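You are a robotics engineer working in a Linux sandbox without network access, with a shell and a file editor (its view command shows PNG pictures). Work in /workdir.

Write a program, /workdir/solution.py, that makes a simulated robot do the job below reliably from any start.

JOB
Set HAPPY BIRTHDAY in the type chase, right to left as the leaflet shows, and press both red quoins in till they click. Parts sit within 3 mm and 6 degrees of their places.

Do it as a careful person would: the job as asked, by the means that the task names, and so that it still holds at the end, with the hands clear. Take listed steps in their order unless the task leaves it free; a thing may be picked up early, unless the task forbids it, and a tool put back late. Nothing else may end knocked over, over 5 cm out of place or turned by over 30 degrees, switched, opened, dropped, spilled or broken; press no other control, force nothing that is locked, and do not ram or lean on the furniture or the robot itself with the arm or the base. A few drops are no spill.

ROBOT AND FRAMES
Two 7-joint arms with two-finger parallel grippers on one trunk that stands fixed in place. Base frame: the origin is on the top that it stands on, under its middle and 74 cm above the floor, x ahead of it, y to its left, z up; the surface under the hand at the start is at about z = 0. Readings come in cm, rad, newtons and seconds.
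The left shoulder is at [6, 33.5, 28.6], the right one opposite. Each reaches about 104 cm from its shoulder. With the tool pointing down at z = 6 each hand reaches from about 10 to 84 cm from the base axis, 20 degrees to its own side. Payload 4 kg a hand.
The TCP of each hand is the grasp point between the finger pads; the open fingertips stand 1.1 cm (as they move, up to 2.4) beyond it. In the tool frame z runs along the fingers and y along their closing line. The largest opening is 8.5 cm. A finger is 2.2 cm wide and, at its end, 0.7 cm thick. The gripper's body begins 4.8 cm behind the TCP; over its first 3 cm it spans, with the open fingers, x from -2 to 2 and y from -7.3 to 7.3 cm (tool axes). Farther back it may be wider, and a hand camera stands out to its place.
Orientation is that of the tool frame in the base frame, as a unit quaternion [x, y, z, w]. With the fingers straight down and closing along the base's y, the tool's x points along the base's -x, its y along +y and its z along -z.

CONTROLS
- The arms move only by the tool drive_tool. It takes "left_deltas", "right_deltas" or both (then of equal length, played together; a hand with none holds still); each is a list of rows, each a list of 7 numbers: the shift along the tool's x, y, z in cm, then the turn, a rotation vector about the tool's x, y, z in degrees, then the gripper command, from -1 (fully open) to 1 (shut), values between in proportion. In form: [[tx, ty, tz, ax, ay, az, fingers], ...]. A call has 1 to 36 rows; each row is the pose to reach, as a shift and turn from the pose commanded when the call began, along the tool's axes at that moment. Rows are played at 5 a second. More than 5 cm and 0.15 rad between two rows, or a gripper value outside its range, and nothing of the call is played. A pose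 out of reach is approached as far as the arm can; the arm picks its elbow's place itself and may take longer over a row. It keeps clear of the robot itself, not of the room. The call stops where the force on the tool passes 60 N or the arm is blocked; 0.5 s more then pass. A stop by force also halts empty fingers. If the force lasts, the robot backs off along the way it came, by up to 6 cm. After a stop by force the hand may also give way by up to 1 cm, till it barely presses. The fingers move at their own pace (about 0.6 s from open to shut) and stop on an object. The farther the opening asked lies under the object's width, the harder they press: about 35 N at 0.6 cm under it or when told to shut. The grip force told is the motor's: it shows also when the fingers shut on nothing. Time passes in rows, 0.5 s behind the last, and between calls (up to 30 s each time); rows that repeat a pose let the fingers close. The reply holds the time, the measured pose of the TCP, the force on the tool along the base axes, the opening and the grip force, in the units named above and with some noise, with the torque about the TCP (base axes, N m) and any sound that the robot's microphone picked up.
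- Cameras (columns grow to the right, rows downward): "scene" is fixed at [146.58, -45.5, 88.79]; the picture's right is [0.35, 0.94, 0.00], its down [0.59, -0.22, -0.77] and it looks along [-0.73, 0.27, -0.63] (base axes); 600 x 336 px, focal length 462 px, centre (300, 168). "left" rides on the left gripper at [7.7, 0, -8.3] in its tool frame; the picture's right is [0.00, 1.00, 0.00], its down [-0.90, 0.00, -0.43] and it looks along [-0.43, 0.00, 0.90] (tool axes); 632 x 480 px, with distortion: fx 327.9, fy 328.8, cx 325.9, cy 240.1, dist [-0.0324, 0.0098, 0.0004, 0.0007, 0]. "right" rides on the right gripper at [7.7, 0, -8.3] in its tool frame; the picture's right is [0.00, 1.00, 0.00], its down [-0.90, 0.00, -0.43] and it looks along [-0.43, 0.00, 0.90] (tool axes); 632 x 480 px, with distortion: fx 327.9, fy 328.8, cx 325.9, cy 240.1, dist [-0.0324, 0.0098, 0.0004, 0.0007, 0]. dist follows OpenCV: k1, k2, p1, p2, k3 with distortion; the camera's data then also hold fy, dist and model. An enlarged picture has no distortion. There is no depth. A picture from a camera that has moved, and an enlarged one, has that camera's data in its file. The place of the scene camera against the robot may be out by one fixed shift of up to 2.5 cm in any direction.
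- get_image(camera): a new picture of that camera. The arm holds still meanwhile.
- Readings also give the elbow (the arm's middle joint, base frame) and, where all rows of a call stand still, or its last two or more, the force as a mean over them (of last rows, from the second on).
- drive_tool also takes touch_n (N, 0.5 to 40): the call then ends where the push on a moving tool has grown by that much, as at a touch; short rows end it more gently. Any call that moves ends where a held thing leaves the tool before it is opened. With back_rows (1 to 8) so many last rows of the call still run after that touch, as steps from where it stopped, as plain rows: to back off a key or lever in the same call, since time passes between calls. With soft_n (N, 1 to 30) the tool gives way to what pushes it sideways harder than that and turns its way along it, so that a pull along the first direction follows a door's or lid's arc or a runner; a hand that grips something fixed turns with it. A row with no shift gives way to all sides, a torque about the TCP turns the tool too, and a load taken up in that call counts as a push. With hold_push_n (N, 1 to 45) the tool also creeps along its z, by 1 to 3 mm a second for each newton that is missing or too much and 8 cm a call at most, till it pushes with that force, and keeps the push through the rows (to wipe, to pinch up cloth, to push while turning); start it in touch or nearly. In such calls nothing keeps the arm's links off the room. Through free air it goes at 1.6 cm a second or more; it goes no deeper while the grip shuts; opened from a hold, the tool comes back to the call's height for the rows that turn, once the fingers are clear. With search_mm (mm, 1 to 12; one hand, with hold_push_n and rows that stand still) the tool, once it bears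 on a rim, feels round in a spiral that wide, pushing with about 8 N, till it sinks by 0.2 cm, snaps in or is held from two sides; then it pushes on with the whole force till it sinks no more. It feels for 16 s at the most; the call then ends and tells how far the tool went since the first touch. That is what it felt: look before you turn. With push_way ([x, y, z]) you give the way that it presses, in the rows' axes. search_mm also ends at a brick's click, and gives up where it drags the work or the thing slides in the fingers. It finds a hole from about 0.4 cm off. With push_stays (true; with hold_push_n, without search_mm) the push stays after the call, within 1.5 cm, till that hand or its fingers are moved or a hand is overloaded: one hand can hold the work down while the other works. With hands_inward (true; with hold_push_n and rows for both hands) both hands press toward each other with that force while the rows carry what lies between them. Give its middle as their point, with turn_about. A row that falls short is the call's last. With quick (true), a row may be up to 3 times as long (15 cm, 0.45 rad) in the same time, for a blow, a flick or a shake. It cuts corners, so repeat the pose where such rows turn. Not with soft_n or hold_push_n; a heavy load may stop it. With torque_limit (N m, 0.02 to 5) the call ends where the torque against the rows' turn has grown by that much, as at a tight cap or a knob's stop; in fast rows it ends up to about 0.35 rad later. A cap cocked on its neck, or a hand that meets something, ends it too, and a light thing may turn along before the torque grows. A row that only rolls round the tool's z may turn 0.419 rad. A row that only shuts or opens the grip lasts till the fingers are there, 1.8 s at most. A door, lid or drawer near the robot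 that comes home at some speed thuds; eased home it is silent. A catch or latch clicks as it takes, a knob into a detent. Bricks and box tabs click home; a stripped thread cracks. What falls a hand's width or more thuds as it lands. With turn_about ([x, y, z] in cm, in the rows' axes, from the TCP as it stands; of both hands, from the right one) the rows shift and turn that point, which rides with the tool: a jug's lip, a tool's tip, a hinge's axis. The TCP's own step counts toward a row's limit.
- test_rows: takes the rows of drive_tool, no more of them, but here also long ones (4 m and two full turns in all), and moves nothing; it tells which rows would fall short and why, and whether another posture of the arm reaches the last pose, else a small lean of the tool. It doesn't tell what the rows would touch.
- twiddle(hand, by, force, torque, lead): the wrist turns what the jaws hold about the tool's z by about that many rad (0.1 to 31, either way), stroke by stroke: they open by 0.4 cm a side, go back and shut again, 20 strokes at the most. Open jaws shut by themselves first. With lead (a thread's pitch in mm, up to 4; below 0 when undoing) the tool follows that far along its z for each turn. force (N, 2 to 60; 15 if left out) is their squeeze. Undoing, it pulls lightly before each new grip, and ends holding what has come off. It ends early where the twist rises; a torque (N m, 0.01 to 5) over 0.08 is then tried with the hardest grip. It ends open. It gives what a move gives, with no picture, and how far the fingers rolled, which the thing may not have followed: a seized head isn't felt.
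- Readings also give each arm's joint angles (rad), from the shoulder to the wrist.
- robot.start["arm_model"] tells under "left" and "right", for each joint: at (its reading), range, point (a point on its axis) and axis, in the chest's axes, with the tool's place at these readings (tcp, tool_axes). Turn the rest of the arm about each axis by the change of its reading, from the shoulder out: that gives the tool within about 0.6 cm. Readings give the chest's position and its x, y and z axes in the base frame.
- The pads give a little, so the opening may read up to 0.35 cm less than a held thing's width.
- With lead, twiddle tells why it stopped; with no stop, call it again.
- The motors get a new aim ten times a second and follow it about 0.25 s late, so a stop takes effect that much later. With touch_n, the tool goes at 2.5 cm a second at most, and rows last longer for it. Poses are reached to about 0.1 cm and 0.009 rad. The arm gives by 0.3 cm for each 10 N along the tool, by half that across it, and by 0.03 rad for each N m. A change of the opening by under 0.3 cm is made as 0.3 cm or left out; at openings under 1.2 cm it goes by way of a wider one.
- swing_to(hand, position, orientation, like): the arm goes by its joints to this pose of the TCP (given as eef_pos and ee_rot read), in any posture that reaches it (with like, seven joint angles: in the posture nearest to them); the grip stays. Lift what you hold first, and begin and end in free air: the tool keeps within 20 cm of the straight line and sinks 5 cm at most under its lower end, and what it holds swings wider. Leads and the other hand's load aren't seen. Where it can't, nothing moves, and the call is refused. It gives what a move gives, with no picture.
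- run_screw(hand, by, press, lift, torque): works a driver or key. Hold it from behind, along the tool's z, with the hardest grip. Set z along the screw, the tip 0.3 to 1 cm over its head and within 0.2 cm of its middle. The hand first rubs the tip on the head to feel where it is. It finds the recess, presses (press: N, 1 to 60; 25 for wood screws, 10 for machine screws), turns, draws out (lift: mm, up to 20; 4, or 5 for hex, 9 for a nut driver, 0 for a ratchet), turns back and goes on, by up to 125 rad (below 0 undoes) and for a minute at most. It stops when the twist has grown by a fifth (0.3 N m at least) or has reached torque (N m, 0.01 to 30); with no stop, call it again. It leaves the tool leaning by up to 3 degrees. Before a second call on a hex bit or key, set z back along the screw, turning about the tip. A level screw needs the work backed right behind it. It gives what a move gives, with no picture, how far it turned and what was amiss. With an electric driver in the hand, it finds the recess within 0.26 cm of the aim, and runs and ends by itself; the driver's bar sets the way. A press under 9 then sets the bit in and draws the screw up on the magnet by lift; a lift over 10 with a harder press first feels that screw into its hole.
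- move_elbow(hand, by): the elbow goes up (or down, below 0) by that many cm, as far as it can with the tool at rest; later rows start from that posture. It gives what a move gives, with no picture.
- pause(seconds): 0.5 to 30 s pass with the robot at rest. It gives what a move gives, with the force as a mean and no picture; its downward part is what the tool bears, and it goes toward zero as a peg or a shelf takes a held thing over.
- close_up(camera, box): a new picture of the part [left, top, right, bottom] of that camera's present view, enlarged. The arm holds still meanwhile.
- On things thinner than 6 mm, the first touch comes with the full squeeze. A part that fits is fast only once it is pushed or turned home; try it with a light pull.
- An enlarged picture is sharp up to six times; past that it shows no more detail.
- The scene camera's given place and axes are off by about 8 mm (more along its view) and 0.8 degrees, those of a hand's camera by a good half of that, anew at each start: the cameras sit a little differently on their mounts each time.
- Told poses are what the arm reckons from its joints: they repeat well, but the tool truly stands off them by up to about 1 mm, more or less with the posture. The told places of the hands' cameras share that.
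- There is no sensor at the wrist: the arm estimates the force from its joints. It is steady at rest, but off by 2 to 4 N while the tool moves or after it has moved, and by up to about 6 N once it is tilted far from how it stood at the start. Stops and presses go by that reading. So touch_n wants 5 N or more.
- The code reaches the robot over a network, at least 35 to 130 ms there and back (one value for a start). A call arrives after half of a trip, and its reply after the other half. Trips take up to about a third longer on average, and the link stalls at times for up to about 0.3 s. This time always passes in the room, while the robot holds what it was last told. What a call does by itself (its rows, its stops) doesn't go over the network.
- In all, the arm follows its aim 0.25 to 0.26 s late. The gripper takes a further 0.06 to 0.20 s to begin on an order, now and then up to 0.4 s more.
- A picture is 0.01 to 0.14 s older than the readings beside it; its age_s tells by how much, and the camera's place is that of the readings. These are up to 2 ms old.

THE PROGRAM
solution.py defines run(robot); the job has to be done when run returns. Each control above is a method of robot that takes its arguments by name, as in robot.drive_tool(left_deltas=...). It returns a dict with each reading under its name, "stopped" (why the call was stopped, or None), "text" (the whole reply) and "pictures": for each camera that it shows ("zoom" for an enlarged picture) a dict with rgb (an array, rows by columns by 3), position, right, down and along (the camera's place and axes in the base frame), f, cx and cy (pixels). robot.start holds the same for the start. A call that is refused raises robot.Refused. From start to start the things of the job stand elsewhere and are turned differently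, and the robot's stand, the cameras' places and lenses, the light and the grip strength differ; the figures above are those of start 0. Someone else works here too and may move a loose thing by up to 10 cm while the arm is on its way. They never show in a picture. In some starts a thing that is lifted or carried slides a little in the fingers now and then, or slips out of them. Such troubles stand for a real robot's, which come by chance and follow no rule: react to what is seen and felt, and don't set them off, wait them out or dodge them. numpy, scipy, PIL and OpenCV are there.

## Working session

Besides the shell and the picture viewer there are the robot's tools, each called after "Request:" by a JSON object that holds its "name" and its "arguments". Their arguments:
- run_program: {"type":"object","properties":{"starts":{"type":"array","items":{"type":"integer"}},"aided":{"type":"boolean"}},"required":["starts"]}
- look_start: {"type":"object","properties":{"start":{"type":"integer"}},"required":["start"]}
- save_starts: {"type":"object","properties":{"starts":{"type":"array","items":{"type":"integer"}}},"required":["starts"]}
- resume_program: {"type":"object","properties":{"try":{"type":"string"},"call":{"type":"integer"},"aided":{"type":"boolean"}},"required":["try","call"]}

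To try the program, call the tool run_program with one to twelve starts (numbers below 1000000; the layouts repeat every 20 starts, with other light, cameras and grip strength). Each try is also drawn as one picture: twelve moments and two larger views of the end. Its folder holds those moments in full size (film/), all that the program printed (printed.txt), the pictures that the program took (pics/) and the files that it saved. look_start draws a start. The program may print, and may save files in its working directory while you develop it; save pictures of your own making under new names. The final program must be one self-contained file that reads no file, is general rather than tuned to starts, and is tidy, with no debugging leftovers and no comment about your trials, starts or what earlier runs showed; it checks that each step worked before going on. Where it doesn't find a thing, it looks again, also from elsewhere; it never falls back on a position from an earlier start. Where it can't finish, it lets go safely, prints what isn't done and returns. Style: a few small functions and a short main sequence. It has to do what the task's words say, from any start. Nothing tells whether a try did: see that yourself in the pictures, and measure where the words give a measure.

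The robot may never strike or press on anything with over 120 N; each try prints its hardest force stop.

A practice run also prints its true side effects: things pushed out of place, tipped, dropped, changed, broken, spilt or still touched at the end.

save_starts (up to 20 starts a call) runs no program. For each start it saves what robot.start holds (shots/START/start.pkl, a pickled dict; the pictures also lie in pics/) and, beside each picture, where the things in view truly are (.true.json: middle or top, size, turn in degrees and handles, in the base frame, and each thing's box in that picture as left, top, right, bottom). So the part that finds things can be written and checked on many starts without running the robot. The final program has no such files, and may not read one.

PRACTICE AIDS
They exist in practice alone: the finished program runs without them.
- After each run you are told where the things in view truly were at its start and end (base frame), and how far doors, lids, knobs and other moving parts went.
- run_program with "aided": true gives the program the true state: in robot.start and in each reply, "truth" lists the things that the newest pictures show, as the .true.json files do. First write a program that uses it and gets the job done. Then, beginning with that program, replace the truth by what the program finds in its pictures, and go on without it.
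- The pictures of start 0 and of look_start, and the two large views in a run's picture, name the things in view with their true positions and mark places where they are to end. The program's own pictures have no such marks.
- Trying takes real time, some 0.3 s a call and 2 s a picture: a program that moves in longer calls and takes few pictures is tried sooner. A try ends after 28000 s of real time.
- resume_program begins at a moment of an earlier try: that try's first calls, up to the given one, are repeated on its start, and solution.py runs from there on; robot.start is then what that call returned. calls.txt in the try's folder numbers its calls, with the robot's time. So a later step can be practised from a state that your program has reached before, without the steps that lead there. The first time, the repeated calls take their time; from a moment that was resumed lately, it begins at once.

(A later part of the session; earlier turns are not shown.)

```bash
cd /workdir; cat src/c_find.py
```

```text
def warm_spots(view):
    """Middles of block-sized things of wood or red that have table round them."""
    step = 0.25
    xy = grid(view.eye, min(75, 2.5 * view.eye[2]), step)
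    colours = view.sample(xy, HEIGHT / 2)
    warm = (ndimage.gaussian_filter(warmth(colours), 0.6) > 0.14).astype(np.uint8)
    warm = cv2.morphologyEx(warm, cv2.MORPH_CLOSE, np.ones((4, 4), np.uint8))
    mass = ndimage.gaussian_filter(warm.astype(float), 0.8 / step)
    ring = np.abs(apart(grid(np.zeros(2), 4, step), [0, 0]) - 3.3) < 0.4
    bare = cv2.filter2D(is_table(colours).astype(np.float32), -1, ring / ring.sum())
    peaks = (mass == ndimage.maximum_filter(mass, 11)) & (mass > 0.25) & (bare > 0.35)
    return [spot for spot in xy[peaks] if view.shows(spot, HEIGHT / 2, margin=2.0)]


def shows_bare_table(view, part):
    return is_table(view.sample(grid(part.pose, 0.4, 0.2), part.base + HEIGHT / 2)).all()


def hides(view, xy, z, part):
    """Which points of the plane at height z a part covers in the view."""
    top, foot = (to_local(part.pose, view.along_rays(xy, z, part.base + up)) for up in (HEIGHT + RELIEF, 0))
    return box_outline(top, foot, part.half) < 0.15


def outlines(view, chase, middle, known):
    """Footprints of the block-sized things of wood or red near a place, leaving out the known parts."""
    step, base = 0.08, CHASE_TOP * (outside(to_local(chase, middle[:2]), CHASE_HALF) < 0)
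    xy, z = grid(middle, 14, step), base + HEIGHT / 2
    in_slot = slot_distance(to_local(chase, view.along_rays(xy, z, CHASE_TOP))) < 0.2
    warm = ndimage.gaussian_filter(warmth(view.sample(xy, z)), 1) > np.where(in_slot, 0.3, 0.16)
    mask = np.uint8(warm & ~np.any([hides(view, xy, z, part) for part in known] + [0 * warm], 0))
    for operation in (cv2.MORPH_CLOSE, cv2.MORPH_OPEN):
        mask = cv2.morphologyEx(mask, operation, cv2.getStructuringElement(cv2.MORPH_ELLIPSE, (9, 9)))
    for contour in cv2.findContours(mask.T.copy(), cv2.RETR_EXTERNAL, cv2.CHAIN_APPROX_NONE)[0]:
        centre, sides, angle = cv2.minAreaRect(contour)
        if cv2.contourArea(contour) * step ** 2 > 1.2 and max(sides) * step < 6:
            pose = np.r_[xy[0, 0] + np.multiply(centre, step), np.radians(angle)]
            yield Part(None, pose, base, half=np.multiply(sides, step / 2))


def wood_on_side(view, part, way):
    """The share of bare wood on the side of a lying block that faces a way."""
    out, wide = np.roll(part.half, round((way - part.pose[2]) / (np.pi / 2)))
    across, z = np.meshgrid(np.linspace(-0.6, 0.6, 25) * wide, np.linspace(0.45, 1.3, 18))
    xy = to_world(np.r_[part.pose[:2], way], np.stack([np.full_like(across, out), across], -1))
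    red, _, blue = ndimage.gaussian_filter(view.sample(xy, z), (0, 1, 1))
    return np.mean(red > 1.35 * blue)


# ---------------------------------------------------------------- finding the chase and the leaflet

MAP_STEP = 0.5
MAP = grid(np.array([50.0, 0.0]), 68, MAP_STEP)


def map_layers(views, z):
    """Where any of the views shows table, and where wood, in the plane at height z."""
    samples = [view.sample(MAP, z) for view in views]
    return np.float32([np.any([is_table(colours) for colours in samples], 0),
                       np.any([warmth(colours) > 0.12 for colours in samples], 0)])


def best_place(layers, stencil, size, yaws):
    """The score and the pose at which a stencil of weights agrees best with the map's layers."""
    found = []
    for yaw in yaws:
        weights = stencil(grid(np.zeros(2), size, MAP_STEP) @ spin(yaw))
        scores = sum(cv2.filter2D(layer, -1, np.float32(weight), borderType=cv2.BORDER_CONSTANT)
                     for layer, weight in zip(layers, weights))
        found.append((scores.max(), np.r_[MAP.reshape(-1, 2)[scores.argmax()], yaw]))
    return max(found, key=lambda place: place[0])


def share(mask):
    return mask / mask.sum()


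def slot_distance(local):
    return np.min([outside(local - [0, line.y], (line.length / 2, SLOT_WIDTH / 2)) for line in LINES], 0)


def find_chase(views):
    def stencil(local):
        rim, slots = outside(local, CHASE_HALF), slot_distance(local) < 0
        return share((rim > 0) & (rim < 2)) - share(rim < 0), share(slots) - share((rim < 0) & ~slots)

    score, pose = best_place(map_layers(views, CHASE_TOP), stencil, 16, np.radians(range(0, 360, 4)))
    return pose if score > 1.0 else None


def find_leaflet(table, chase):
    """The pose of the leaflet's foot, with its y pointing away from the chase."""
    def stencil(local):
        rim = outside(local, LEAFLET_HALF)
        front = local[..., 1] < -LEAFLET_HALF[1]
        beside = (local[..., 1] < 0) & ~front
        edge = (rim > 0) & (rim < 3)
        return [share(edge & front) + 0.7 * share(edge & beside) - 2 * share(rim < 0) - share((rim < 0) & (rim > -2))]

    return best_place([table], stencil, 28, chase[2] + np.radians(range(-60, 61, 2)))[1]


def chase_edges(ends):
    """Points on the edges of the plate and of its slots' empty parts, with normals that point off the plate."""
    points, normals = [], []
    frames = [(0.0, CHASE_HALF, 1, np.inf)]
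    frames += [(line.y, np.array([line.length, SLOT_WIDTH]) / 2, -1, end) for line, end in zip(LINES, ends)]
    for (y, half, facing, end), axis, side in itertools.product(frames, (0, 1), (-1, 1)):
        across, along = np.eye(2)[axis], np.eye(2)[1 - axis]
        for step in np.arange(0.5 - half[1 - axis], half[1 - axis] - 0.45, 0.25):
            point = side * half * across + step * along + [0, y]
            if end > half[0] - 0.5 or point[0] < end - 1.5:
                points.append(point)
                normals.append(facing * side * across)
    return np.array(points), np.array(normals)


def trace_edges(view, pose, points, normals, reach):
    """The edge points that the view shows, their normals, and the camera's rays to where each is seen."""
    ticks = np.arange(-reach - 0.2, reach + 0.2, 0.02)
    xy = to_world(pose, points[:, None] + ticks[:, None] * normals[:, None])
    _, green, blue = view.sample(xy, CHASE_TOP)
    grey = blue - green
    drop = -ndimage.gaussian_filter1d(grey, 3 + 4 * reach, axis=1, order=1)
    rows, at = np.arange(len(points)), drop[:, 10:-10].argmax(1) + 10
    before, after = (ndimage.uniform_filter1d(grey, 7, axis=1)[rows, at + shift] for shift in (-7, 7))
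    good = (before > 0.07) & (before - after > 0.06) & view.shows(xy[:, [0, -1]], CHASE_TOP).all(1)
    rays = (at_height(xy[rows, at], CHASE_TOP) - view.eye) @ view.axes
    return points[good], normals[good], rays[good]


def edge_errors(view, pose, points, normals, rays):
    rays = rays @ view.axes.T
    seen = view.eye[:2] + rays[:, :2] * (CHASE_TOP - view.eye[2]) / rays[:, 2:]
    return ((to_local(pose, seen) - points) * normals).sum(1)


def fit_chase(views, pose, ends, mount=None):
    """Fit the chase's pose to its edges and, if one is given, the camera's mount too. None if they don't match."""
    edges = chase_edges(ends)
    prior = np.r_[[1e-3] * 3, [0.1] * 3, [8.0] * 3]
    values = np.r_[pose, [] if mount is None else mount]

    def errors(values, traces):
        if mount is not None:
            for view in views:
                view.remount(values[3:])
        misses = [edge_errors(view, values[:3], *trace) for view, trace in zip(views, traces)]
        return np.concatenate(misses + [(values - np.r_[pose, np.zeros(6)][:len(values)]) * prior[:len(values)] / 10])

    for reach in (0.6, 0.25, 0.15) if mount is None else (1.3, 0.6, 0.25, 0.15):
        traces = [trace_edges(view, values[:3], *edges, reach) for view in views]
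        values = least_squares(errors, values, args=(traces,), loss="cauchy", f_scale=reach / 5, x_scale="jac").x
    matched = np.abs(errors(values, traces)[:-len(values)]) < 0.06
    normals = np.concatenate([trace[1] for trace in traces])[matched]
    at_ends, at_sides = np.abs(normals).sum(0) / len(views)
    if at_ends < 6:
        values[:2] = to_world(pose, to_local(pose, values[:2]) * [0, 1])
    return values if at_sides > 50 else None
```

```bash
cd /workdir; cat src/d_arm.py src/z_debug.py dev/drop.py
```

```text
# ---------------------------------------------------------------- the arms

WIDE_OPEN, EMPTY_GAP, FINGERTIP, LINK_BALLS = 8.52, 0.6, 2.4, 10
CAMERA_AT, CAMERA_AIM = np.array([7.7, 0, -8.3]), np.array([-0.26, 0, 0.966])
HALF_TURN = Rot.from_rotvec([0, 0, np.pi])
UP = np.array([0, 0, 1.0])


def tool_turn(yaw, lean=0.0):
    """Fingers down and the camera looking along yaw; lean tips the fingers toward the camera's side."""
    return Rot.from_euler("ZY", [yaw, np.pi + lean])


def yaw_of(turn):
    x, y, _ = turn.apply([0, 1, 0])
    return np.arctan2(-x, y)


class Arm:
    """One arm with its readings, the pose last commanded, and its camera."""

    def __init__(self, robot, side):
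        self.robot, self.side = robot, side
        model = robot.start["arm_model"][side]
        points, axes = np.array([*model["point"], model["tcp"]]), np.array(model["axis"])
        links = np.diff(points[1::2], axis=0)
        self.lengths = np.linalg.norm(links, axis=1)
        self.shoulder = robot.start["chest position"] + np.r_[points[0, :2], points[1, 2]]
        self.signs = np.ones(7)
        self.signs[::2] = np.sign([axes[0, 2], *(axes[2::2] * links).sum(1)])
        self.limits = np.array(model["range"]) + [0.1, -0.1]
        self.limits[3, 0] = 0.35
        self.mount, self.sideways, self.parked = np.zeros(6), 0.0, False
        self.opening, self.load, self.clicks = WIDE_OPEN, None, 0
        self.note(robot.start)
        self.aim, self.turn = self.position, self.measured_turn

    def note(self, reply):
        self.position, self.force, self.joints, self.gap = (
            np.array(reply[f"{self.side}_{key}"]) for key in ("eef_pos", "contact_force", "joint angles", "finger_gap"))
        self.measured_turn = Rot.from_quat(reply[f"{self.side}_ee_rot"])
        sounds = [line for line in reply["text"].splitlines() if "heard" in line]
        self.clicks += any("snap" in line or "click" in line for line in sounds)

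    def check(self, stopped, expected=False):
        if self.load and (self.gap < EMPTY_GAP or "left the tool" in (stopped or "")):
            self.load = None
            raise Trouble("the part slipped out of the fingers")
        if stopped and not expected:
            raise Trouble(f"the {self.side} arm was stopped: {stopped}")

    def rows(self, position, turn, step):
        shift, twist = self.turn.inv().apply(position - self.aim), (self.turn.inv() * turn).as_rotvec()
        count = int(np.clip(max(np.linalg.norm(shift) / step, np.linalg.norm(twist) / 0.1) + 1, 1, 36))
        last, fingers = np.r_[shift, np.degrees(twist)], 1 - 2 * self.opening / WIDE_OPEN
        return {f"{self.side}_deltas": [[*(last * (row + 1) / count).tolist(), fingers] for row in range(count)]}

    def drive(self, position, turn=None, step=2.0, touch=None):
        """Go in a straight line; true if a touch of that many newtons ended it."""
        turn = self.turn if turn is None else turn
        reply = self.robot.drive_tool(**self.rows(position, turn, step), **({"touch_n": touch} if touch else {}))
        self.note(reply)
        way = position - self.aim
        done = np.clip((self.position - self.aim) @ way / (way @ way + 1e-9), 0, 1) if reply["stopped"] else 1
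        self.aim, self.turn = self.aim + done * way, turn
        self.check(reply["stopped"], expected=bool(touch))
        return bool(reply["stopped"])

    def can_drive(self, position, turn):
        return "fall short" not in self.robot.test_rows(**self.rows(position, turn, 2.0))["text"]

    def open_to(self, opening):
        self.load = None
        if abs(opening - self.opening) > 0.05:
            self.opening = float(opening)
            self.drive(self.aim)

    def swing(self, joints):
        """Go by the joints to a posture; false if the robot refuses."""
        points, turns = self.skeleton(joints)
        try:
            reply = self.robot.swing_to(hand=self.side, position=points[-1, 0].tolist(),
                                        orientation=turns[0].as_quat().tolist(), like=joints.tolist())
        except self.robot.Refused:
            return False
        self.note(reply)
        self.parked = False
        self.aim, self.turn = (self.position, self.measured_turn) if reply["stopped"] else (points[-1, 0], turns[0])
        self.check(reply["stopped"])
        return True

    def look(self):
        return View(self.robot.get_image(camera=self.side)["pictures"][self.side], self.mount)

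    def close_up(self, view, spot):
        size = np.array(view.colours.shape[1::-1])
        half = size / 2 * max(view.scale(spot) / 30, 1 / 6)
        middle = np.clip(view.pixels(spot, HEIGHT / 2), half, size - half)
        reply = self.robot.close_up(camera=self.side, box=np.r_[middle - half, middle + half].clip(0).tolist())
        return View(reply["pictures"]["zoom"], self.mount, view.white)

    def skeleton(self, joints):
        """Shoulder, elbow, wrist and TCP, and the tool's turn, for one or more postures."""
        angles = np.atleast_2d(joints) * self.signs
        upper = Rot.from_euler("ZY", angles[:, :2])
        fore = upper * Rot.from_euler("ZY", angles[:, 2:4])
        hand = fore * Rot.from_euler("ZYZ", angles[:, 4:])
        links = [link.apply(UP * length) for link, length in zip((upper, fore, hand), self.lengths)]
        return self.shoulder + np.cumsum([0 * links[0], *links], 0), hand * HALF_TURN

    def posture(self, position, turn):
        """The joint angles that reach a pose with the elbow upright, clear of any wall beside it; or None."""
        upper, fore, hand = self.lengths
        x, y, z = position - turn.apply(UP * hand) - self.shoulder
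        bend = np.arccos(np.clip((x * x + y * y + z * z - upper ** 2 - fore ** 2) / (2 * upper * fore), -1, 1))
        heading = np.arctan2(y, x)
        pitch = np.arctan2(np.hypot(x, y), z) - np.arctan2(fore * np.sin(bend), upper + fore * np.cos(bend))
        wrist = (Rot.from_euler("ZY", [heading, pitch + bend]).inv() * turn * HALF_TURN).as_euler("ZYZ")
        if abs(wrist[0]) > np.pi / 2:
            wrist = wrist * [1, -1, 1] + [np.pi, 0, np.pi]
        joints = wrap(np.r_[heading, pitch, 0, bend, wrist] * self.signs)
        fits = (joints > self.limits[:, 0]).all() and (joints < self.limits[:, 1]).all()
        return joints if fits and abs(heading) < 1.75 else None

    def balls(self, joints, opening, loaded=False):
        """Centres and radii of balls that fill the hand and the arm in one or more postures."""
        finger = itertools.product(np.linspace(-0.8, 0.8, 5), (-1, 1), (2.0, 1.5, 1.0, 0.4, -0.3, -1.0))
        hand = [(x, side * (opening / 2 + 0.35), z, 0.38) for x, side, z in finger]
        hand += [(0, side * (opening / 2 + y), z, 1.6) for side in (-1, 1) for y, z in ((0.9, -2.8), (1.9, -5.5))]
        hand += [(8, y, -9.3, 2.2) for y in (-3.2, 0, 3.2)] + [(0, 0, z, 4.8) for z in range(-10, -31, -5)]
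        hand = np.array(hand + [(0, 0, 2.1, 1.5)] * loaded)
        points, turns = self.skeleton(joints)
        centres = points[-1][:, None] + hand[:, :3] @ turns.as_matrix().transpose(0, 2, 1)
        links = [a + (b - a) * part for a, b in zip(points, points[1:3]) for part in np.linspace(0.2, 1, LINK_BALLS // 2)]
        return np.concatenate([centres, np.stack(links, 1)], 1), np.r_[hand[:, 3], [5.5] * LINK_BALLS]


# ---------------------------------------------------------------- what is known of the table

def box(pose, z, half, tilt=0.0):
    return np.r_[pose[:2], z], Rot.from_euler("ZX", [pose[2], tilt]).as_matrix(), np.array(half)


def box_distance(points, centre, axes, half):
    past = np.abs((points - centre) @ axes) - half
    return np.linalg.norm(past.clip(0), axis=-1) + past.max(-1).clip(None, 0)


class Scene:
    """The arms, the things on the table and how far the job has got."""

    def __init__(self, robot):
        self.arms = [Arm(robot, "right"), Arm(robot, "left")]
        self.chase = self.leaflet = self.table = None
        self.parts, self.tried = [], []
        self.lines = [[] for _ in LINES]

    def in_line(self, index, x, dy=0.0):
        return np.r_[to_world(self.chase, np.array([x, LINES[index].y + dy])), self.chase[2]]

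    def set_parts(self):
        return [Part(name, self.in_line(index, x), SLOT_FLOOR)
                for index, line in enumerate(LINES) for name, x in zip(line.names, self.lines[index])]

    def ends(self):
        """How far along the chase the free part of each slot reaches."""
        return [xs[-1] - WIDTHS[line.names[len(xs) - 1]] / 2 if xs else line.length / 2
                for line, xs in zip(LINES, self.lines)]

    def next_part(self):
        """The line that is being set, the name of its next part, and where along the chase that is to stand."""
        index = next(index for index, line in enumerate(LINES) if len(self.lines[index]) < len(line.names))
        name = LINES[index].names[len(self.lines[index])]
        return index, name, self.ends()[index] - WIDTHS[name] / 2

    def clicks(self):
        return sum(arm.clicks for arm in self.arms)

    def at(self, spot):
        """The known parts that may be the thing seen at a spot."""
        return [part for part in self.parts if apart(part.pose, spot) < (1.8 if part.name else 3.0)]

    def inside(self, points):
        """How far points lie within the table's edges."""
        seen = MAP[self.table]
        low, high = np.minimum(seen.min(0), [-8, -41]), np.maximum(seen.max(0), [70, 41])
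        return np.minimum(points[..., :2] - low, high - points[..., :2]).min(-1)

    def room(self, centres, radii):
        """How far balls keep from the leaflet and from the table's edges, where walls may stand."""
        if self.leaflet is None:
            return (centres[..., 2] - radii)[:, :-LINK_BALLS].min() - LEAFLET_TOP
        run = LEAFLET_TOP * np.tan(LEAFLET_LEAN)
        middle = to_world(self.leaflet, np.array([0, run / 2 - LEAFLET_HALF[1] + 1]))
        board = box(np.r_[middle, self.leaflet[2]], LEAFLET_TOP / 2 - 0.5,
                    (LEAFLET_HALF[0] + 1.5, 2.0, np.hypot(run, LEAFLET_TOP) / 2), -LEAFLET_LEAN)
        return (np.minimum(self.inside(centres), box_distance(centres, *board)) - radii).min()

    def clearance(self, centres, radii, but=None):
        """How far balls keep from the table's top, the chase and the parts, leaving out one part."""
        boxes = [box(self.chase, 0, (*CHASE_HALF, CHASE_TOP))]
        boxes += [box(part.pose, part.base, (*part.half, HEIGHT + RELIEF)) for part in self.parts + self.set_parts()
                  if part is not but and apart(part.pose, centres[0, 0]) < 25]
        return (np.min([box_distance(centres, *thing) for thing in boxes] + [centres[..., 2]], 0) - radii).min()



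# ======================================================== DEBUG HARNESS (not in the final program)
import time as _time, pickle as _pickle, traceback as _tb
np.set_printoptions(precision=2, suppress=True, linewidth=200)
_S = {"n": 0, "clock": 0, "t0": _time.time(), "truth": [], "f": None, "lowers": 0}
def _log(*a, show=False):
    if _S["f"] is None: _S["f"] = open("log.txt", "w")
    line = f"[{_S['n']:4d} {_S['clock']:6.1f} {_time.time()-_S['t0']:5.0f}] " + " ".join(str(x).replace('np.float64', '') for x in a)
    _S["f"].write(line + "\n"); _S["f"].flush()
    if show: print(line[:200])
class _Robot:
    def __init__(s, r): s.r = r; s.start = r.start; s.Refused = r.Refused
    def __getattr__(s, k):
        def call(**kw):
            _S["n"] += 1
            try: rep = getattr(s.r, k)(**kw)
            except s.r.Refused as e: _log("  REFUSED", k, kw.get("hand"), np.array(kw.get("position", 0)), str(e)[:200]); raise
            _S["clock"] = rep.get("clock", _S["clock"])
            if rep.get("truth") and k == "get_image": _S["truth"] = rep["truth"]
            ex = [l[:220] for l in rep["text"].split("\n") if not l.startswith(("left", "right", "chest", "clock")) and "changed by as much" not in l and "every row is in reach" not in l]
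            if ex and k not in ("get_image", "close_up"): _log("  TEXT", k, ex)
            return rep
        return call
def _short(x):
    if isinstance(x, Part): return f"{x.name}{np.r_[x.pose[:2], np.degrees(wrap(x.pose[2]))]}b{x.base}m{x.misfit:.2f}"
    if isinstance(x, Arm): return x.side
    if isinstance(x, Grasp): return f"G({x.arm.side} tw{np.degrees(x.twist):.0f} ln{np.degrees(x.lean):.0f} sh{x.shift:.2f} pl{x.play} {'direct' if x.direct else 'fetch'})"
    if isinstance(x, (Scene, View)): return ""
    if isinstance(x, (tuple, list)): return "(" + " ".join(map(_short, x[:20])) + ")"
    if isinstance(x, float): return f"{x:.2f}"
    return str(x)
def _trace(name, after=None, args=True):
    if name not in globals(): return
    f = globals()[name]
    def g(*a, **k):
        if args: _log(">", name, *map(_short, a))
        r = f(*a, **k)
        if after: _log("<", name, _short(r), after(*a))
        return r
    globals()[name] = g
_drive, _swing = Arm.drive, Arm.swing
def _d(s, position, turn=None, step=2.0, touch=None):
    try:
        r = "?"; r = _drive(s, position, turn, step, touch); return r
    finally: _log("    drive", s.side[0], position, "at", s.position - position, "F", s.force, "gap", s.gap, "TOUCH" if r is True else "", f"t{touch}" if touch else "")
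def _s(s, joints):
    try: return _swing(s, joints)
    finally: _log("    swing", s.side[0], s.aim, "err", s.position - s.aim, "q", s.joints, "gap", s.gap, "F", s.force)
Arm.drive, Arm.swing = _d, _s
def _things():
    t = _S["truth"]; return t["things"] if isinstance(t, dict) else t
def _near(p, r):
    return [(t["name"].replace("wooden letter ", ""), t["centre"], t["yaw"], t["tilt"]) for t in _things() if apart(t["centre"], p) < r]
def _held(sc):
    arm = sc.arm
    if not _S["truth"] or not arm.load: return ""
    g, p = arm.load
    t = [t for t in _things() if t["centre"][2] > 4.5 and "leaf" not in t["name"]]
    if not t: return "HELD? none"
    d = np.array(t[0]["centre"]) - arm.position
    d = np.r_[to_local(np.r_[0, 0, yaw_of(arm.turn)], d[:2]) + [g.shift, 0], d[2] + 2.39 + .13 * (p.name == QUOIN)]
    return f"HELD {p.name} off {d} yaw {t[0]['yaw']} tilt {t[0]['tilt']}"
_trace("survey", lambda sc: f"chase {sc.chase} leaflet {sc.leaflet} table {MAP[sc.table].min(0)} {MAP[sc.table].max(0)} " + " ".join(str(p.pose[:2]) for p in sc.parts))
_trace("calibrate", lambda sc, arm: f"{sc.chase} {arm.mount[:3]} {np.degrees(arm.mount[3:])}")
_trace("measure_chase", lambda sc, v: f"{sc.chase[:2]} {np.degrees(sc.chase[2]):.2f} {_held(sc)}", False)
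_trace("approach", lambda *a: "")
_trace("hover_over", lambda *a: "", False)
_trace("lower_into_slot", lambda sc, g, i, x, *a: f"asked {x:.2f} sideways {g.arm.sideways:.2f}", False)
_trace("set_part", lambda sc, *a: f"ends {np.array(sc.ends())}")
for _n in ("put_down", "press_quoin", "bring", "aim_camera", "back_off", "inspect", "take_stock"): _trace(_n)
_trace("read_block", lambda *a: "", False)
_trace("wood_on_side", lambda *a: "", False)
_trace("stray_at", lambda sc, spot: " ".join(_short(p) + str(2 * p.half) for p in sc.parts if not is_sure(p)) + f" TRUE {_near(spot, 4) if _S['truth'] else ''}", False)
_fit = fit_block
def fit_block(*a, **k):
    r = _fit(*a, **k)
    if k.get("top_only"): _log("  verify", _short(r), r.pose - a[2])
    return r
def _trouble(s, *a):
    Exception.__init__(s, *a)
    sc = _S.get("scene"); _log("TROUBLE", *a, sc.arm.position if sc else "", show=True)
    if sc:
        robots = [arm.robot for arm in sc.arms]
        for arm in sc.arms: arm.robot = None
        state = dict(sc.__dict__, arms=[dict(arm.__dict__, load=None) for arm in sc.arms], arm=sc.arms.index(sc.arm), parts=[p.__dict__ for p in sc.parts])
        _pickle.dump(state, open(f"state{_S['n']}.pkl", "wb"))
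        for arm, r in zip(sc.arms, robots): arm.robot = r
    if sc and _S["truth"] and "slip" in str(a):
        sc.arm.robot.pause(seconds=1.0); sc.arm.robot.get_image(camera="scene"); _log("  TRUTH", [t for t in _near(sc.arm.position, 99) if t[3] > 3 or 2.1 < t[1][2] < 9 or apart(t[1], sc.arm.position) < 5], show=True)
Trouble.__init__ = _trouble
_init = Scene.__init__
def _i(s, robot): _init(s, robot); _S["scene"] = s
Scene.__init__ = _i
_run = run
def run(robot):
    try: _run(_Robot(robot))
    except Exception: _log(_tb.format_exc()); raise
    _log("END", [len(l) for l in _S["scene"].lines], _S["scene"].clicks(), show=True)

# ---- practice only: drop parts on purpose
_set_part, _dropped, _P = set_part, set(), 0.55
def set_part(scene, grasp):
    arm = grasp.arm
    if "rng" not in _S: _S["rng"] = np.random.default_rng(int(abs(arm.robot.start["left_eef_pos"][0] * 1000)) + 7)
    rng, key = _S["rng"], tuple(map(len, scene.lines))
    if key in _dropped or (_dropped.add(key) or rng.random() > _P): return _set_part(scene, grasp)
    index, name, x = scene.next_part()
    travel(scene, arm, hover_posture(grasp, scene.in_line(index, x), SLOT_FLOOR))
    u = rng.random()
    if u < 0.35: xy = arm.aim[:2] + rng.normal(0, 0.6, 2)
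    elif u < 0.7: xy = to_world(scene.chase, rng.uniform(-1, 1, 2) * CHASE_HALF)
    else: xy = to_world(scene.chase, rng.uniform(-1, 1, 2) * (CHASE_HALF + 4))
    v = rng.normal(0, 0.8, 2) * (u > 0.2)
    turn = arm.turn * Rot.from_rotvec(rng.normal(0, 1, 3) * [0.1, 0.2, 0.25] * (u > 0.2))
    if not arm.can_drive(np.r_[xy - 3 * v, 9.1], turn): return _set_part(scene, grasp)
    arm.drive(np.r_[xy - 3 * v, 9.1], turn)
    s = arm.turn.inv().apply(np.r_[v, 0])
    rows = [[*(s * k).tolist(), 0, 0, 0, 1 if k < 2 else -0.1] for k in range(1, 7)]
    arm.note(arm.robot.drive_tool(**{arm.side + "_deltas": rows}))
    arm.aim, arm.opening, arm.load = arm.position, 4.7, None
    _log("DROP", name, "at", to_local(scene.chase, xy))
    raise Trouble("the part slipped out of the fingers (on purpose)")
```

```bash
cd /workdir; cat src/e_move.py
```

```text
# ---------------------------------------------------------------- getting about

def raised(joints, by, aside=0.0):
    """The posture with the shoulder pitched back and turned aside."""
    return joints + [aside, -by, 0, 0, 0, by if abs(joints[4]) < 0.3 and joints[5] + by < 1.95 else 0, 0]


def way_is_free(scene, arm, postures):
    path = np.concatenate([np.linspace(a, b, 16) for a, b in zip(postures, postures[1:])])
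    centres, radii = arm.balls(path, arm.gap, bool(arm.load))
    lowest = (centres[..., 2] - radii).min(1)
    room = min(0.5, scene.room(centres[:1], radii) - 0.1, scene.room(centres[-1:], radii) - 0.1)
    return lowest.min() > min(3.7, lowest[0] - 0.1, lowest[-1] - 0.1) and scene.room(centres, radii) > room


def swing_round(scene, arm, goal):
    """Swing to a posture by the lowest way that is free; false if there is none."""
    start = arm.joints
    ways = [[]] + [[raised((start + goal) / 2, by, aside)] for by in (0.04, 0.1, 0.2) for aside in (0, -0.25, 0.25)]
    ways += [[raised(start, by), raised(goal, by)] for by in (0.12, 0.3, 0.55)]
    for way in ways:
        if way_is_free(scene, arm, [start, *way, goal]):
            return all(arm.swing(joints) for joints in [*way, goal])
    return False


def park(scene, arm):
    side = np.sign(arm.shoulder[1])
    aside = arm.posture(np.array([38, 28 * side, 44]), tool_turn(0.4 * side))
    if not arm.parked and not swing_round(scene, arm, aside):
        raise Trouble(f"the {arm.side} arm found no way out of the work")
    arm.parked = True


def travel(scene, arm, goal):
    """Make this the working arm and swing it to a posture; false if there is no way."""
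    for other in scene.arms:
        if other is not arm:
            park(scene, other)
    scene.arm = arm
    return swing_round(scene, arm, goal)


def effort(scene, arm, joints, spot):
    """What it costs to bring an arm to a posture at a spot."""
    across = max(0, -spot[1] * np.sign(arm.shoulder[1]) - 15)
    return np.abs(joints - arm.joints).max() / 3 + (arm is not scene.arm) + apart(spot, arm.shoulder) / 40 + across / 8


def aim_camera(scene, spot, distance, arms=None, yaws=np.radians(range(0, 360, 30)), leans=(0.26, 0, 0.6, -0.3, 0.9)):
    """Bring a hand's camera to look at a spot of the table, the first leans preferred; false if none gets there."""
    choices = []
    for arm, yaw, (rank, lean) in itertools.product(arms or scene.arms, yaws, enumerate(leans)):
        turn = tool_turn(yaw, lean)
        joints = arm.posture(at_height(spot[:2], 1.0) - turn.apply(CAMERA_AT + distance * CAMERA_AIM), turn)
        if joints is not None:
            balls = arm.balls(joints, WIDE_OPEN)
            if min(scene.clearance(*balls), scene.room(*balls)) > 2:
                choices.append((effort(scene, arm, joints, spot) + rank * 0.6, arm, joints))
    choices.sort(key=lambda choice: choice[0])
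    if not any(travel(scene, arm, joints) for _, arm, joints in choices[:20]):
        return False
    scene.arm.open_to(WIDE_OPEN)
    return True


# ---------------------------------------------------------------- looking

FAIR_READING, SURE_READING = 0.2, 0.1


def survey(scene):
    """Find the chase, the table and the leaflet with both hands, from above anything that may stand there."""
    views = []
    for arm in scene.arms:
        views.append(View(arm.robot.start["pictures"][arm.side], arm.mount))
        arm.drive(np.r_[arm.aim[:2], max(arm.aim[2], LEAFLET_TOP + 7)])
    for count, (x, y, lean) in enumerate(((33, 20, 0.5), (55, 20, 0.0), (46, 14, 0.25), (46, 28, 0.25))):
        for arm in scene.arms:
            side = np.sign(arm.shoulder[1])
            joints = arm.posture(np.array([x, y * side, LEAFLET_TOP + 7]), tool_turn(0.1 * side, lean))
            if joints is not None and swing_round(scene, arm, joints):
                views.append(arm.look())
        scene.chase = find_chase(views) if count else None
        if scene.chase is not None:
            table = map_layers(views, 0.0)[0]
            pieces, _ = ndimage.label(ndimage.binary_opening(table, iterations=2))
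            scene.table = pieces == np.bincount(pieces[pieces > 0]).argmax()
            scene.leaflet = find_leaflet(table, scene.chase)
            for view in views:
                scene.parts += [Part(None, np.r_[spot, 0]) for spot in loose_spots(scene, view) if not scene.at(spot)]
            return
    raise Trouble("the chase wasn't found")


def calibrate(scene, arm):
    """Find how the camera sits on its mount, from views of the chase from either end."""
    views = []
    for way, ahead in itertools.product(scene.chase[2] + np.array([0, np.pi]), (-5, 4)):
        spot = to_world(np.r_[scene.chase[:2], way], np.array([ahead, 0]))
        if aim_camera(scene, spot, 18, [arm], way + np.array([0, -0.3, 0.3]), (0, 0.3)):
            views.append(arm.look())
    values = fit_chase(views, scene.chase, scene.ends(), arm.mount) if len(views) > 2 else None
    if values is None:
        raise Trouble("the chase's edges weren't seen")
    scene.chase, arm.mount = values[:3], values[3:]


def measure_chase(scene, view):
    """Correct the chase's pose by a view of it; false if its edges don't show."""
    pose = fit_chase([view], scene.chase, scene.ends())
    if pose is not None:
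        scene.chase = pose
    return pose is not None


def seen_in_slot(view, part):
    """The pose in which the view shows a part that should stand in a slot; None if it isn't there."""
    if part.name == QUOIN:
        return part.pose if is_red(view, part.pose, SLOT_FLOOR + HEIGHT) else None
    seen = fit_block(view, part.name, part.pose, SLOT_FLOOR, top_only=True)
    return seen.pose if seen.misfit < 0.35 and apart(seen.pose, part.pose) < 0.4 else None


def on_table(scene, spot):
    return scene.inside(spot) > 2.5 and outside(to_local(scene.leaflet, spot[:2]), LEAFLET_HALF) > -1


def loose_spots(scene, view):
    return [spot for spot in warm_spots(view)
            if on_table(scene, spot) and outside(to_local(scene.chase, spot), CHASE_HALF) > -0.5]


def read_spot(arm, view, spot, close_ups):
    """Read the thing at a spot from an enlarged picture, taking one if none shows it yet."""
    close_up = next((picture for picture in close_ups if picture.shows(spot, HEIGHT / 2, margin=3.5)), None)
    if close_up is None:
        close_up = arm.close_up(view, spot)
        close_ups.append(close_up)
    part = read_block(close_up, spot)
    return part if part.misfit < FAIR_READING else Part(None, np.r_[spot, 0])


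def is_sure(part):
    return part.name is not None and part.misfit < SURE_READING


def observe(scene, view, focus, far=False):
    """Update the list of loose parts, reading those near the focus and, with far, all that aren't read for sure."""
    close_ups, fresh = [], []
    scene.parts = [part for part in scene.parts if not shows_bare_table(view, part)]
    for spot in sorted(loose_spots(scene, view), key=lambda spot: apart(spot, focus)):
        known = scene.at(spot)
        named = next((part for part in known if part.name), None)
        wanted = apart(spot, focus) < 6 or far and not any(map(is_sure, known))
        seen = read_spot(scene.arm, view, spot, close_ups) if wanted else Part(None, np.r_[spot, 0])
        if named and named.name == seen.name in SYMMETRIC:
            seen.pose[2] += np.pi * (abs(wrap(seen.pose[2] - named.pose[2])) > np.pi / 2)
        if seen.name or not named:
            scene.parts = [part for part in scene.parts if part not in known]
            fresh.append(seen)
    scene.parts += fresh
    return fresh


def stray_at(scene, spot):
    """Look down on a spot and read what stands about it; a thing that lies there and can't be read, or None."""
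    if not aim_camera(scene, spot, 26):
        return None
    view = scene.arm.look()
    scene.parts = [part for part in scene.parts if is_sure(part) or apart(part.pose, spot) > 3]
    observe(scene, view, spot, far=True)
    known = [part for part in scene.parts if part.name] + scene.set_parts()
    if outside(to_local(scene.chase, spot[:2]), CHASE_HALF) < 0 and measure_chase(scene, view):
        known = [part for part in scene.parts if part.name]
        known += [part for part in scene.set_parts() if apart(part.pose, spot) > 9 or seen_in_slot(view, part) is not None]
    strays = [stray for stray in outlines(view, scene.chase, spot, known) if on_table(scene, stray.pose)]
    for stray in strays:
        scene.parts = [part for part in scene.parts if part.name or apart(part.pose, stray.pose) > 2.5]
    scene.parts += strays
    return next((stray for stray in strays if apart(stray.pose, spot) < 3), None)
```

```bash
cd /workdir; cat src/f_job.py
```

```text
# ---------------------------------------------------------------- taking parts

# twist: the tool's yaw against the block's; shift: along the fingers' width; play: what the opening has to spare.
Grasp = namedtuple("Grasp", "arm twist lean shift play direct")
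HOVER, TIGHT_ROOM = 4.8 * UP, -1.0


def tool_pose(grasp, pose, base):
    """Where the tool is when it has this grasp on a block that stands at a pose."""
    yaw, slant = pose[2] + grasp.twist, abs(np.sin(grasp.lean))
    turn = tool_turn(yaw, grasp.lean)
    pinch = at_height(to_world(np.r_[pose[:2], yaw], np.array([grasp.shift, 0])), base + 1.8 + 0.1 * slant)
    return pinch - turn.apply(UP * (1.75 - 0.55 * slant)), turn


def span(grasp, part):
    return 2 * np.abs([np.sin(grasp.twist), np.cos(grasp.twist)]) @ part.half


def hover_posture(grasp, pose, base):
    """The posture above a grasp, if both it and the grasp are in reach."""
    position, turn = tool_pose(grasp, pose, base)
    low, high = (grasp.arm.posture(at, turn) for at in (position, position + HOVER))
    return None if low is None or high is None or np.abs(high - low).max() > 0.6 else high


def is_clear(scene, grasp, part, gap=0.15, room=0.15):
    """Whether the hand, open and shut, keeps this gap from the other things and this room from the leaflet."""
    joints = grasp.arm.posture(*tool_pose(grasp, part.pose, part.base))
    hands = (grasp.arm.balls(joints, span(grasp, part) + play) for play in (grasp.play, -0.2))
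    return joints is not None and all(scene.clearance(*hand, but=part) > gap and scene.room(*hand) > room for hand in hands)


def setting_grasps(scene):
    """Upright grasps that reach the next part's place, with the fingers clear of the side that meets the line."""
    index, name, x = scene.next_part()
    back = 1.25 - WIDTHS[name] / 2
    grasps = [Grasp(arm, twist, 0.0, -back * np.cos(twist), play, True)
              for arm, twist, play in itertools.product(scene.arms, (0, np.pi), (1.1, 0.6))]
    return [grasp for grasp in grasps if hover_posture(grasp, scene.in_line(index, x), SLOT_FLOOR) is not None]


def fetching_grasps(scene):
    """Any grasps that will do to carry a part to a better place."""
    twists, leans = np.radians(range(0, 360, 15)), np.radians([0, 15, 30, 42, 52, 60, -15, -32])
    holds = (0, 1.2), (0, 0.6), (0.6, 0.6), (-0.6, 0.6), (1.0, 0.6), (-1.0, 0.6)
    return [Grasp(arm, twist, lean, shift, play, False)
            for arm, twist, lean, (shift, play) in itertools.product(scene.arms, twists, leans, holds)]


def ranked(scene, grasps, parts, room=0.15):
    """The pairs of grasp and part that are in reach and clear of other things, best first."""
    choices = []
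    for grasp, part in itertools.product(grasps, parts):
        joints = hover_posture(grasp, part.pose, part.base)
        if joints is not None:
            awkward = 3 * abs(np.sin(2 * grasp.twist)) + abs(grasp.lean) + (grasp.play < 1) + 1.5 * part.base
            awkward += 0 if grasp.direct else 2 * grasp.shift ** 2
            choices.append((effort(scene, grasp.arm, joints, part.pose) + awkward, grasp, part))
    choices.sort(key=lambda choice: choice[0])
    yield from ((grasp, part) for _, grasp, part in choices if is_clear(scene, grasp, part, room=room))


def hover_over(scene, wished, parts):
    """Go above a wished grasp on one of the parts, else above any other; that grasp and the part, or None."""
    others = fetching_grasps(scene)
    for grasps, room in ((wished, 0.15), (others, 0.15), (others, TIGHT_ROOM)):
        for grasp, part in itertools.islice(ranked(scene, grasps, parts, room), 40):
            position, turn = tool_pose(grasp, part.pose, part.base)
            trial = np.r_[position, np.cos(2 * yaw_of(turn)), np.sin(2 * yaw_of(turn))]
            fresh = sum(np.linalg.norm(trial - earlier) < 0.6 for earlier in scene.tried) < 2
            if fresh and travel(scene, grasp.arm, hover_posture(grasp, part.pose, part.base)):
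                scene.tried.append(trial)
                grasp.arm.open_to(span(grasp, part) + 2.2)
                return grasp, part
    return None


def can_take(scene, grasp, part):
    arm = grasp.arm
    position, turn = tool_pose(grasp, part.pose, part.base)
    near = apart(position, arm.aim) < 3 and (turn * arm.turn.inv()).magnitude() < 0.3
    return near and is_clear(scene, grasp, part, 0.08, TIGHT_ROOM - 0.3) and arm.can_drive(position, turn)


def approach(scene, name):
    """Hover over a part with this name and measure it afresh; the grasp to take it with, and the part."""
    for _ in range(8):
        choice = hover_over(scene, setting_grasps(scene), [part for part in scene.parts if part.name == name])
        if choice is None:
            break
        grasp, expected = choice
        fresh = observe(scene, grasp.arm.look(), expected.pose)
        expected.name = None
        for part in fresh:
            if part.name == name and can_take(scene, grasp, part):
                return grasp, part
    raise Trouble(f"no way was found to take the {name}")


def take(scene, grasp, part):
    arm, opening = grasp.arm, span(grasp, part) + grasp.play
    position, turn = tool_pose(grasp, part.pose, part.base)
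    arm.open_to(opening)
    arm.drive(position + 2 * UP, turn)
    if arm.drive(position, step=0.4, touch=7) and arm.position[2] > position[2] + 0.35:
        raise Trouble("the fingers met something on the way down")
    arm.open_to(0)
    if arm.gap < EMPTY_GAP or grasp.direct and abs(arm.gap - DEPTH) > 0.07:
        arm.open_to(opening)
        raise Trouble("the part wasn't gripped squarely")
    arm.load = grasp, part
    scene.parts = [other for other in scene.parts if other is not part]
    arm.drive(position + HOVER)


def are_free(scene, spots, margin):
    """Which spots keep a margin from the chase and from the loose parts."""
    gaps = [outside(to_local(scene.chase, spots), CHASE_HALF)] + [apart(spots, part.pose) - 1.5 for part in scene.parts]
    return np.min(gaps, 0) > margin


def free_spots(scene):
    """Places of the table with room all round, handiest first."""
    spots = MAP[::4, ::4][ndimage.distance_transform_edt(scene.table)[::4, ::4] * MAP_STEP > 4.5]
    spots = spots[are_free(scene, spots, 4.5)]
    handy = np.abs(apart(spots, scene.arm.shoulder) - 50) < 17
    return spots[np.argsort(apart(spots, scene.arm.position) + 0.5 * apart(spots, scene.chase) + 100 * ~handy)]


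def put_down(scene):
    """Put the held part on a free spot; if it has been read, on one from which it can go straight into the chase."""
    arm, setting = scene.arm, setting_grasps(scene)
    grasp, part = arm.load
    for spot, twist in itertools.product(free_spots(scene)[:60], (0, -0.4, 0.4, -0.9, 0.9, -1.6, 1.6, -2.4, 2.4)):
        moved = replace(part, pose=np.r_[spot, yaw_of(arm.turn) - grasp.twist + twist], base=0.0, misfit=1.0)
        joints = hover_posture(grasp, moved.pose, 0.0)
        if joints is None or not is_clear(scene, grasp, moved) or part.name and not any(ranked(scene, setting, [moved])):
            continue
        if not travel(scene, arm, joints):
            continue
        position, _ = tool_pose(grasp, moved.pose, 0.0)
        arm.drive(position + 3 * UP)
        touched = arm.drive(position - (0.1 if part.name else 1.0) * UP, step=0.4, touch=6)
        if not touched or arm.position[2] < position[2] + 1.8:
            arm.open_to(arm.gap + 1.4)
            scene.parts.append(moved)
            scene.tried = []
        arm.drive(position + HOVER)
        if not arm.load:
            return moved
    raise Trouble("no place was found to put the part down")


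# ---------------------------------------------------------------- putting right what lies astray

def inked_side(scene, stray):
    """The twist toward the side of a lying block that shows the least bare wood."""
    wood = {}
    for twist in np.arange(4) * np.pi / 2:
        way = stray.pose[2] + twist
        aimed = any(aim_camera(scene, stray.pose, 22, yaws=[yaw], leans=[lean])
                    for yaw, lean in ((way, -0.45), (way + np.pi, 1.0)))
        wood[twist] = wood_on_side(scene.arm.look(), stray, way) if aimed else 0.85
    return min(wood, key=wood.get)


def rolling_grasps(scene, stray):
    """Leaning grasps on a lying block that bring its letter up when they lean a quarter turn the other way."""
    twist = inked_side(scene, stray)
    shift = np.abs([np.cos(twist), np.sin(twist)]) @ stray.half - 0.45
    return [Grasp(arm, twist + back, np.radians(lean), shift * np.cos(back), 1.2, False)
            for arm, (back, lean) in itertools.product(scene.arms, ((0, -30), (np.pi, 60)))]


def inspect(scene, spot):
    """Look at a spot. Carry what lies astray there to a free place, and roll it over until it can be read."""
    for _ in range(7):
        stray = stray_at(scene, spot)
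        if stray is None or sum(apart(trial, stray.pose) < 3 for trial in scene.tried) > 4:
            return
        scene.parts.remove(stray)
        rolling = rolling_grasps(scene, stray) if are_free(scene, stray.pose[:2], 3) else []
        heights = (0.8, 2.15) if stray.base else (-0.7, -0.3, 0.0, 0.8)
        choice = hover_over(scene, rolling, [replace(stray, base=base) for base in heights])
        if choice is None:
            return scene.parts.append(stray)
        grasp, part = choice
        take(scene, grasp, part)
        if grasp in rolling:
            grasp.arm.load = grasp._replace(lean=grasp.lean - np.sign(grasp.lean) * np.pi / 2), part
        spot = put_down(scene).pose


def take_stock(scene, places):
    """Inspect the given places, and then every thing that isn't read for sure."""
    for spot in places:
        inspect(scene, spot)
    visited = []
    while doubtful := [part.pose for part in scene.parts
                       if not is_sure(part) and all(apart(part.pose, spot) > 2 for spot in visited)]:
        visited.append(min(doubtful, key=lambda pose: apart(pose, scene.arm.position)))
        inspect(scene, visited[-1])


def search(scene, name):
    """Look over the whole table until a part with this name is known."""
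    spots = MAP[::40, ::40][scene.table[::40, ::40]]
    spots = sorted(spots[(scene.inside(spots) > 8) & (spots[:, 0] > 10)], key=lambda spot: -apart(spot, scene.chase))
    while not any(part.name == name for part in scene.parts):
        if not spots:
            raise Trouble(f"no {name} was found")
        take_stock(scene, [spots.pop()])


# ---------------------------------------------------------------- setting parts

SIDEWAYS = [(0, dy) for dy in (0, 0.1, -0.1, 0.2, -0.2, 0.05, -0.05, 0.3, -0.3)]
ALL_ROUND = sorted(itertools.product((0, -0.15, 0.15, -0.3, 0.3), (0, 0.1, -0.1)), key=np.linalg.norm)


def lower_into_slot(scene, grasp, index, x, nudges, above):
    """Feel the held part into the slot from some height above its seat, trying a little aside if it won't go."""
    arm = grasp.arm
    for dx, dy in nudges:
        seat, turn = tool_pose(grasp, scene.in_line(index, x + dx, arm.sideways + dy), SLOT_FLOOR)
        arm.drive(seat + (above + 0.2) * UP, turn)
        arm.drive(seat + above * UP + np.r_[(seat - arm.position)[:2], 0])
        arm.drive(np.r_[arm.aim[:2], seat[2] - 0.5], step=0.25, touch=7)
        if arm.position[2] < seat[2] + 0.65:
            arm.sideways += dy + spin(scene.chase[2])[:, 1] @ (arm.position - seat)[:2] / 2
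            return x + dx
        arm.drive(np.r_[arm.aim[:2], seat[2] + above + 0.2])
    raise Trouble("the part didn't go into the slot")


def set_letter(scene, grasp, index, x):
    """Lower the held letter behind the line and slide it toward the arrow until they meet."""
    arm = grasp.arm
    lower_into_slot(scene, grasp, index, x - 0.7, SIDEWAYS, 1.5)
    goal, _ = tool_pose(grasp, scene.in_line(index, x + 1.3), 0.0)
    way = at_height(spin(scene.chase[2])[:, 0], 0.0)
    arm.drive(arm.position + 0.15 * UP)
    arm.drive(arm.aim + way * (way @ (goal - arm.aim)), step=0.1, touch=6)
    return x


def set_quoin(scene, grasp, index):
    """Lower the held quoin into the middle of the gap that the letters leave."""
    return lower_into_slot(scene, grasp, index, (scene.ends()[index] - LINES[index].length / 2) / 2, ALL_ROUND, 2.5)


def set_part(scene, grasp):
    """Carry the held part to the chase, set it, and see that it stands there."""
    arm, (index, name, x) = grasp.arm, scene.next_part()
    joints = hover_posture(grasp, scene.in_line(index, x), SLOT_FLOOR)
    if joints is None or not travel(scene, arm, joints):
        raise Trouble("no way was found to the chase")
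    if not measure_chase(scene, arm.look()):
        raise Trouble("the chase's edges weren't seen")
    x = set_quoin(scene, grasp, index) if name == QUOIN else set_letter(scene, grasp, index, x)
    arm.open_to(DEPTH + 1.0)
    arm.drive(arm.aim + HOVER)
    pose = seen_in_slot(arm.look(), Part(name, scene.in_line(index, x)))
    if pose is None:
        raise Trouble(f"the {name} isn't in its place")
    scene.lines[index].append(to_local(scene.chase, pose[:2])[0])
    scene.tried = []


def bring(scene):
    """Find the next part and set it; where it can't be taken upright, carry it to a better place first."""
    _, name, _ = scene.next_part()
    search(scene, name)
    for _ in range(4):
        grasp, part = approach(scene, name)
        take(scene, grasp, part)
        if grasp.direct:
            return set_part(scene, grasp)
        put_down(scene)
    raise Trouble(f"the {name} couldn't be taken upright")


def press_quoin(scene, index):
    """Press on the line's quoin with shut fingers, harder and harder until it clicks."""
    arm = scene.arm
    for aside in (0.55, 0.85):
        if scene.clicks() > index:
            return
        top = at_height(scene.in_line(index, aside - LINES[index].length / 2)[:2], SLOT_FLOOR + HEIGHT + FINGERTIP)
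        arm.open_to(0)
        arm.drive(top + UP)
        arm.drive(top - 0.6 * UP, step=0.25, touch=6)
        while scene.clicks() <= index and np.linalg.norm(arm.force) < 50 and arm.aim[2] > top[2] - 4.5:
            arm.drive(arm.aim - 0.2 * UP)
        arm.drive(top + HOVER)
    if scene.clicks() <= index:
        raise Trouble("the quoin didn't click")


# ---------------------------------------------------------------- the job

def back_off(scene):
    """Rise to a safe height and put down whatever is still held."""
    arm = scene.arm
    arm.drive(np.r_[arm.aim[:2], max(arm.aim[2], 9.2)])
    if arm.load:
        put_down(scene)


def persist(scene, step, mishaps=10):
    """Do a step. After a mishap, look where it happened and at the chase, put things right and start over."""
    places = []
    for left in range(mishaps, -1, -1):
        try:
            if places:
                back_off(scene)
                take_stock(scene, places)
            return step(scene)
        except Trouble:
            if not left:
                raise
            places = [scene.arm.position, scene.chase]


def run(robot):
    scene = Scene(robot)
    try:
        survey(scene)
        for arm in sorted(scene.arms, key=lambda arm: apart(arm.shoulder, scene.leaflet)):
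            calibrate(scene, arm)
        persist(scene, lambda scene: take_stock(scene, []))
        for index, line in enumerate(LINES):
            for _ in line.names:
                persist(scene, bring)
            press_quoin(scene, index)
        for arm in scene.arms:
            park(scene, arm)
    except Trouble as trouble:
        print("Not done:", trouble)
```

```bash
cd /workdir
cat dev/lg dev/st.py dev/m.py dev/lib.py; ls runs | tail -20; wc -l runs/020*/log.txt; nproc; free -g; df -h /workdir
```

```text
#!/bin/bash
# lg RUN [all]: filtered log
f=$(ls /workdir/runs/$1*/log.txt /workdir/runs/$1*/*/log.txt 2>/dev/null | head -1)
if [ -n "$2" ]; then cut -c1-220 $f; else grep -v "  drive \|  swing \|read_block" $f | cut -c1-220; fi
import pickle,time,sys,json,glob
exec(open('/workdir/dev/sol.py').read())
np.set_printoptions(precision=2,suppress=True,linewidth=160)
def load(path):
    j=json.load(open(path+'.json')); j={k:(np.array(v) if isinstance(v,list) else v) for k,v in j.items()}
    j['rgb']=cv2.imread(path+'.png')[...,::-1].copy()
    return j
def state(path):
    d=pickle.load(open(path,'rb')); sc=Scene.__new__(Scene); sc.__dict__.update(d)
    sc.arms=[]
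    for a in d['arms']:
        arm=Arm.__new__(Arm); arm.__dict__.update(a); sc.arms.append(arm)
    sc.arm=sc.arms[d['arm']]; sc.parts=[Part(**p) for p in d['parts']]
    return sc
import cv2,numpy as np,sys
# montage: m.py out cols scale files...
out,cols,sc=sys.argv[1],int(sys.argv[2]),float(sys.argv[3]);fs=sys.argv[4:]
ims=[]
for f in fs:
    im=cv2.imread(f); c=np.zeros((480,632,3),np.uint8); k=min(632/im.shape[1],480/im.shape[0]); im=cv2.resize(im,None,fx=k,fy=k); c[:im.shape[0],:im.shape[1]]=im[:480,:632]
    c=cv2.resize(c,None,fx=sc,fy=sc,interpolation=cv2.INTER_AREA if sc<1 else cv2.INTER_CUBIC)
    cv2.putText(c,f.split('/')[-1][:-4],(4,14),0,.5,(0,255,255),1);ims.append(c)
while len(ims)%cols: ims.append(np.zeros_like(ims[0]))
cv2.imwrite('/workdir/view/'+out+'.png',np.vstack([np.hstack(ims[i:i+cols]) for i in range(0,len(ims),cols)]))
import pickle,time,sys,json,glob
exec(''.join(open('/workdir/src/'+f).read() for f in('a_head.py','b_view.py','c_find.py')))
np.set_printoptions(precision=3,suppress=True,linewidth=160)
def load(path):
    j=json.load(open(path+'.json')); j={k:(np.array(v) if isinstance(v,list) else v) for k,v in j.items()}
    j['rgb']=cv2.imread(path+'.png')[...,::-1].copy()
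    return j
def overlay(view,part,k=8,half=45,size=None):
    w,d,h=size or (WIDTHS[part.name],DEPTH,HEIGHT)
    c=view.pixels(part.pose[:2],part.base+1).astype(int)
    im=cv2.copyMakeBorder(view.picture['rgb'][...,::-1],half,half,half,half,0)[c[1]:c[1]+2*half,c[0]:c[0]+2*half]
    im=cv2.resize(im,None,fx=k,fy=k,interpolation=cv2.INTER_CUBIC)
    cs=to_world(part.pose,np.array([[-1,-1],[1,-1],[1,1],[-1,1]])*[w/2,d/2])
    P=[(view.pixels(cs,part.base+z)-c+half)*k for z in(0,h)]
    for p in P:
        for q in p: cv2.circle(im,tuple(np.int32(q)),3,(255,255,0),-1)
    cv2.polylines(im,[np.int32(P[1])],True,(255,255,0),1)
    return im
018_start5
018_start9
019_start0
019_start10
019_start12
019_start13
019_start14
019_start15
019_start16
019_start17
019_start4
019_start6
019_start7
019_start8
020_start1
020_start10
020_start15
020_start19
020_start4
020_start7
   3262 runs/020_start1/log.txt
  31987 runs/020_start10/log.txt
   4640 runs/020_start15/log.txt
   7298 runs/020_start19/log.txt
   4183 runs/020_start4/log.txt
   1354 runs/020_start7/log.txt
  52724 total
2
               total        used        free      shared  buff/cache   available
Mem:               3           0           3           0           0           3
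Swap:              0           0           0
Filesystem      Size  Used Avail Use% Mounted on
/dev/vda        252G  6.3G   75G   8% /
```

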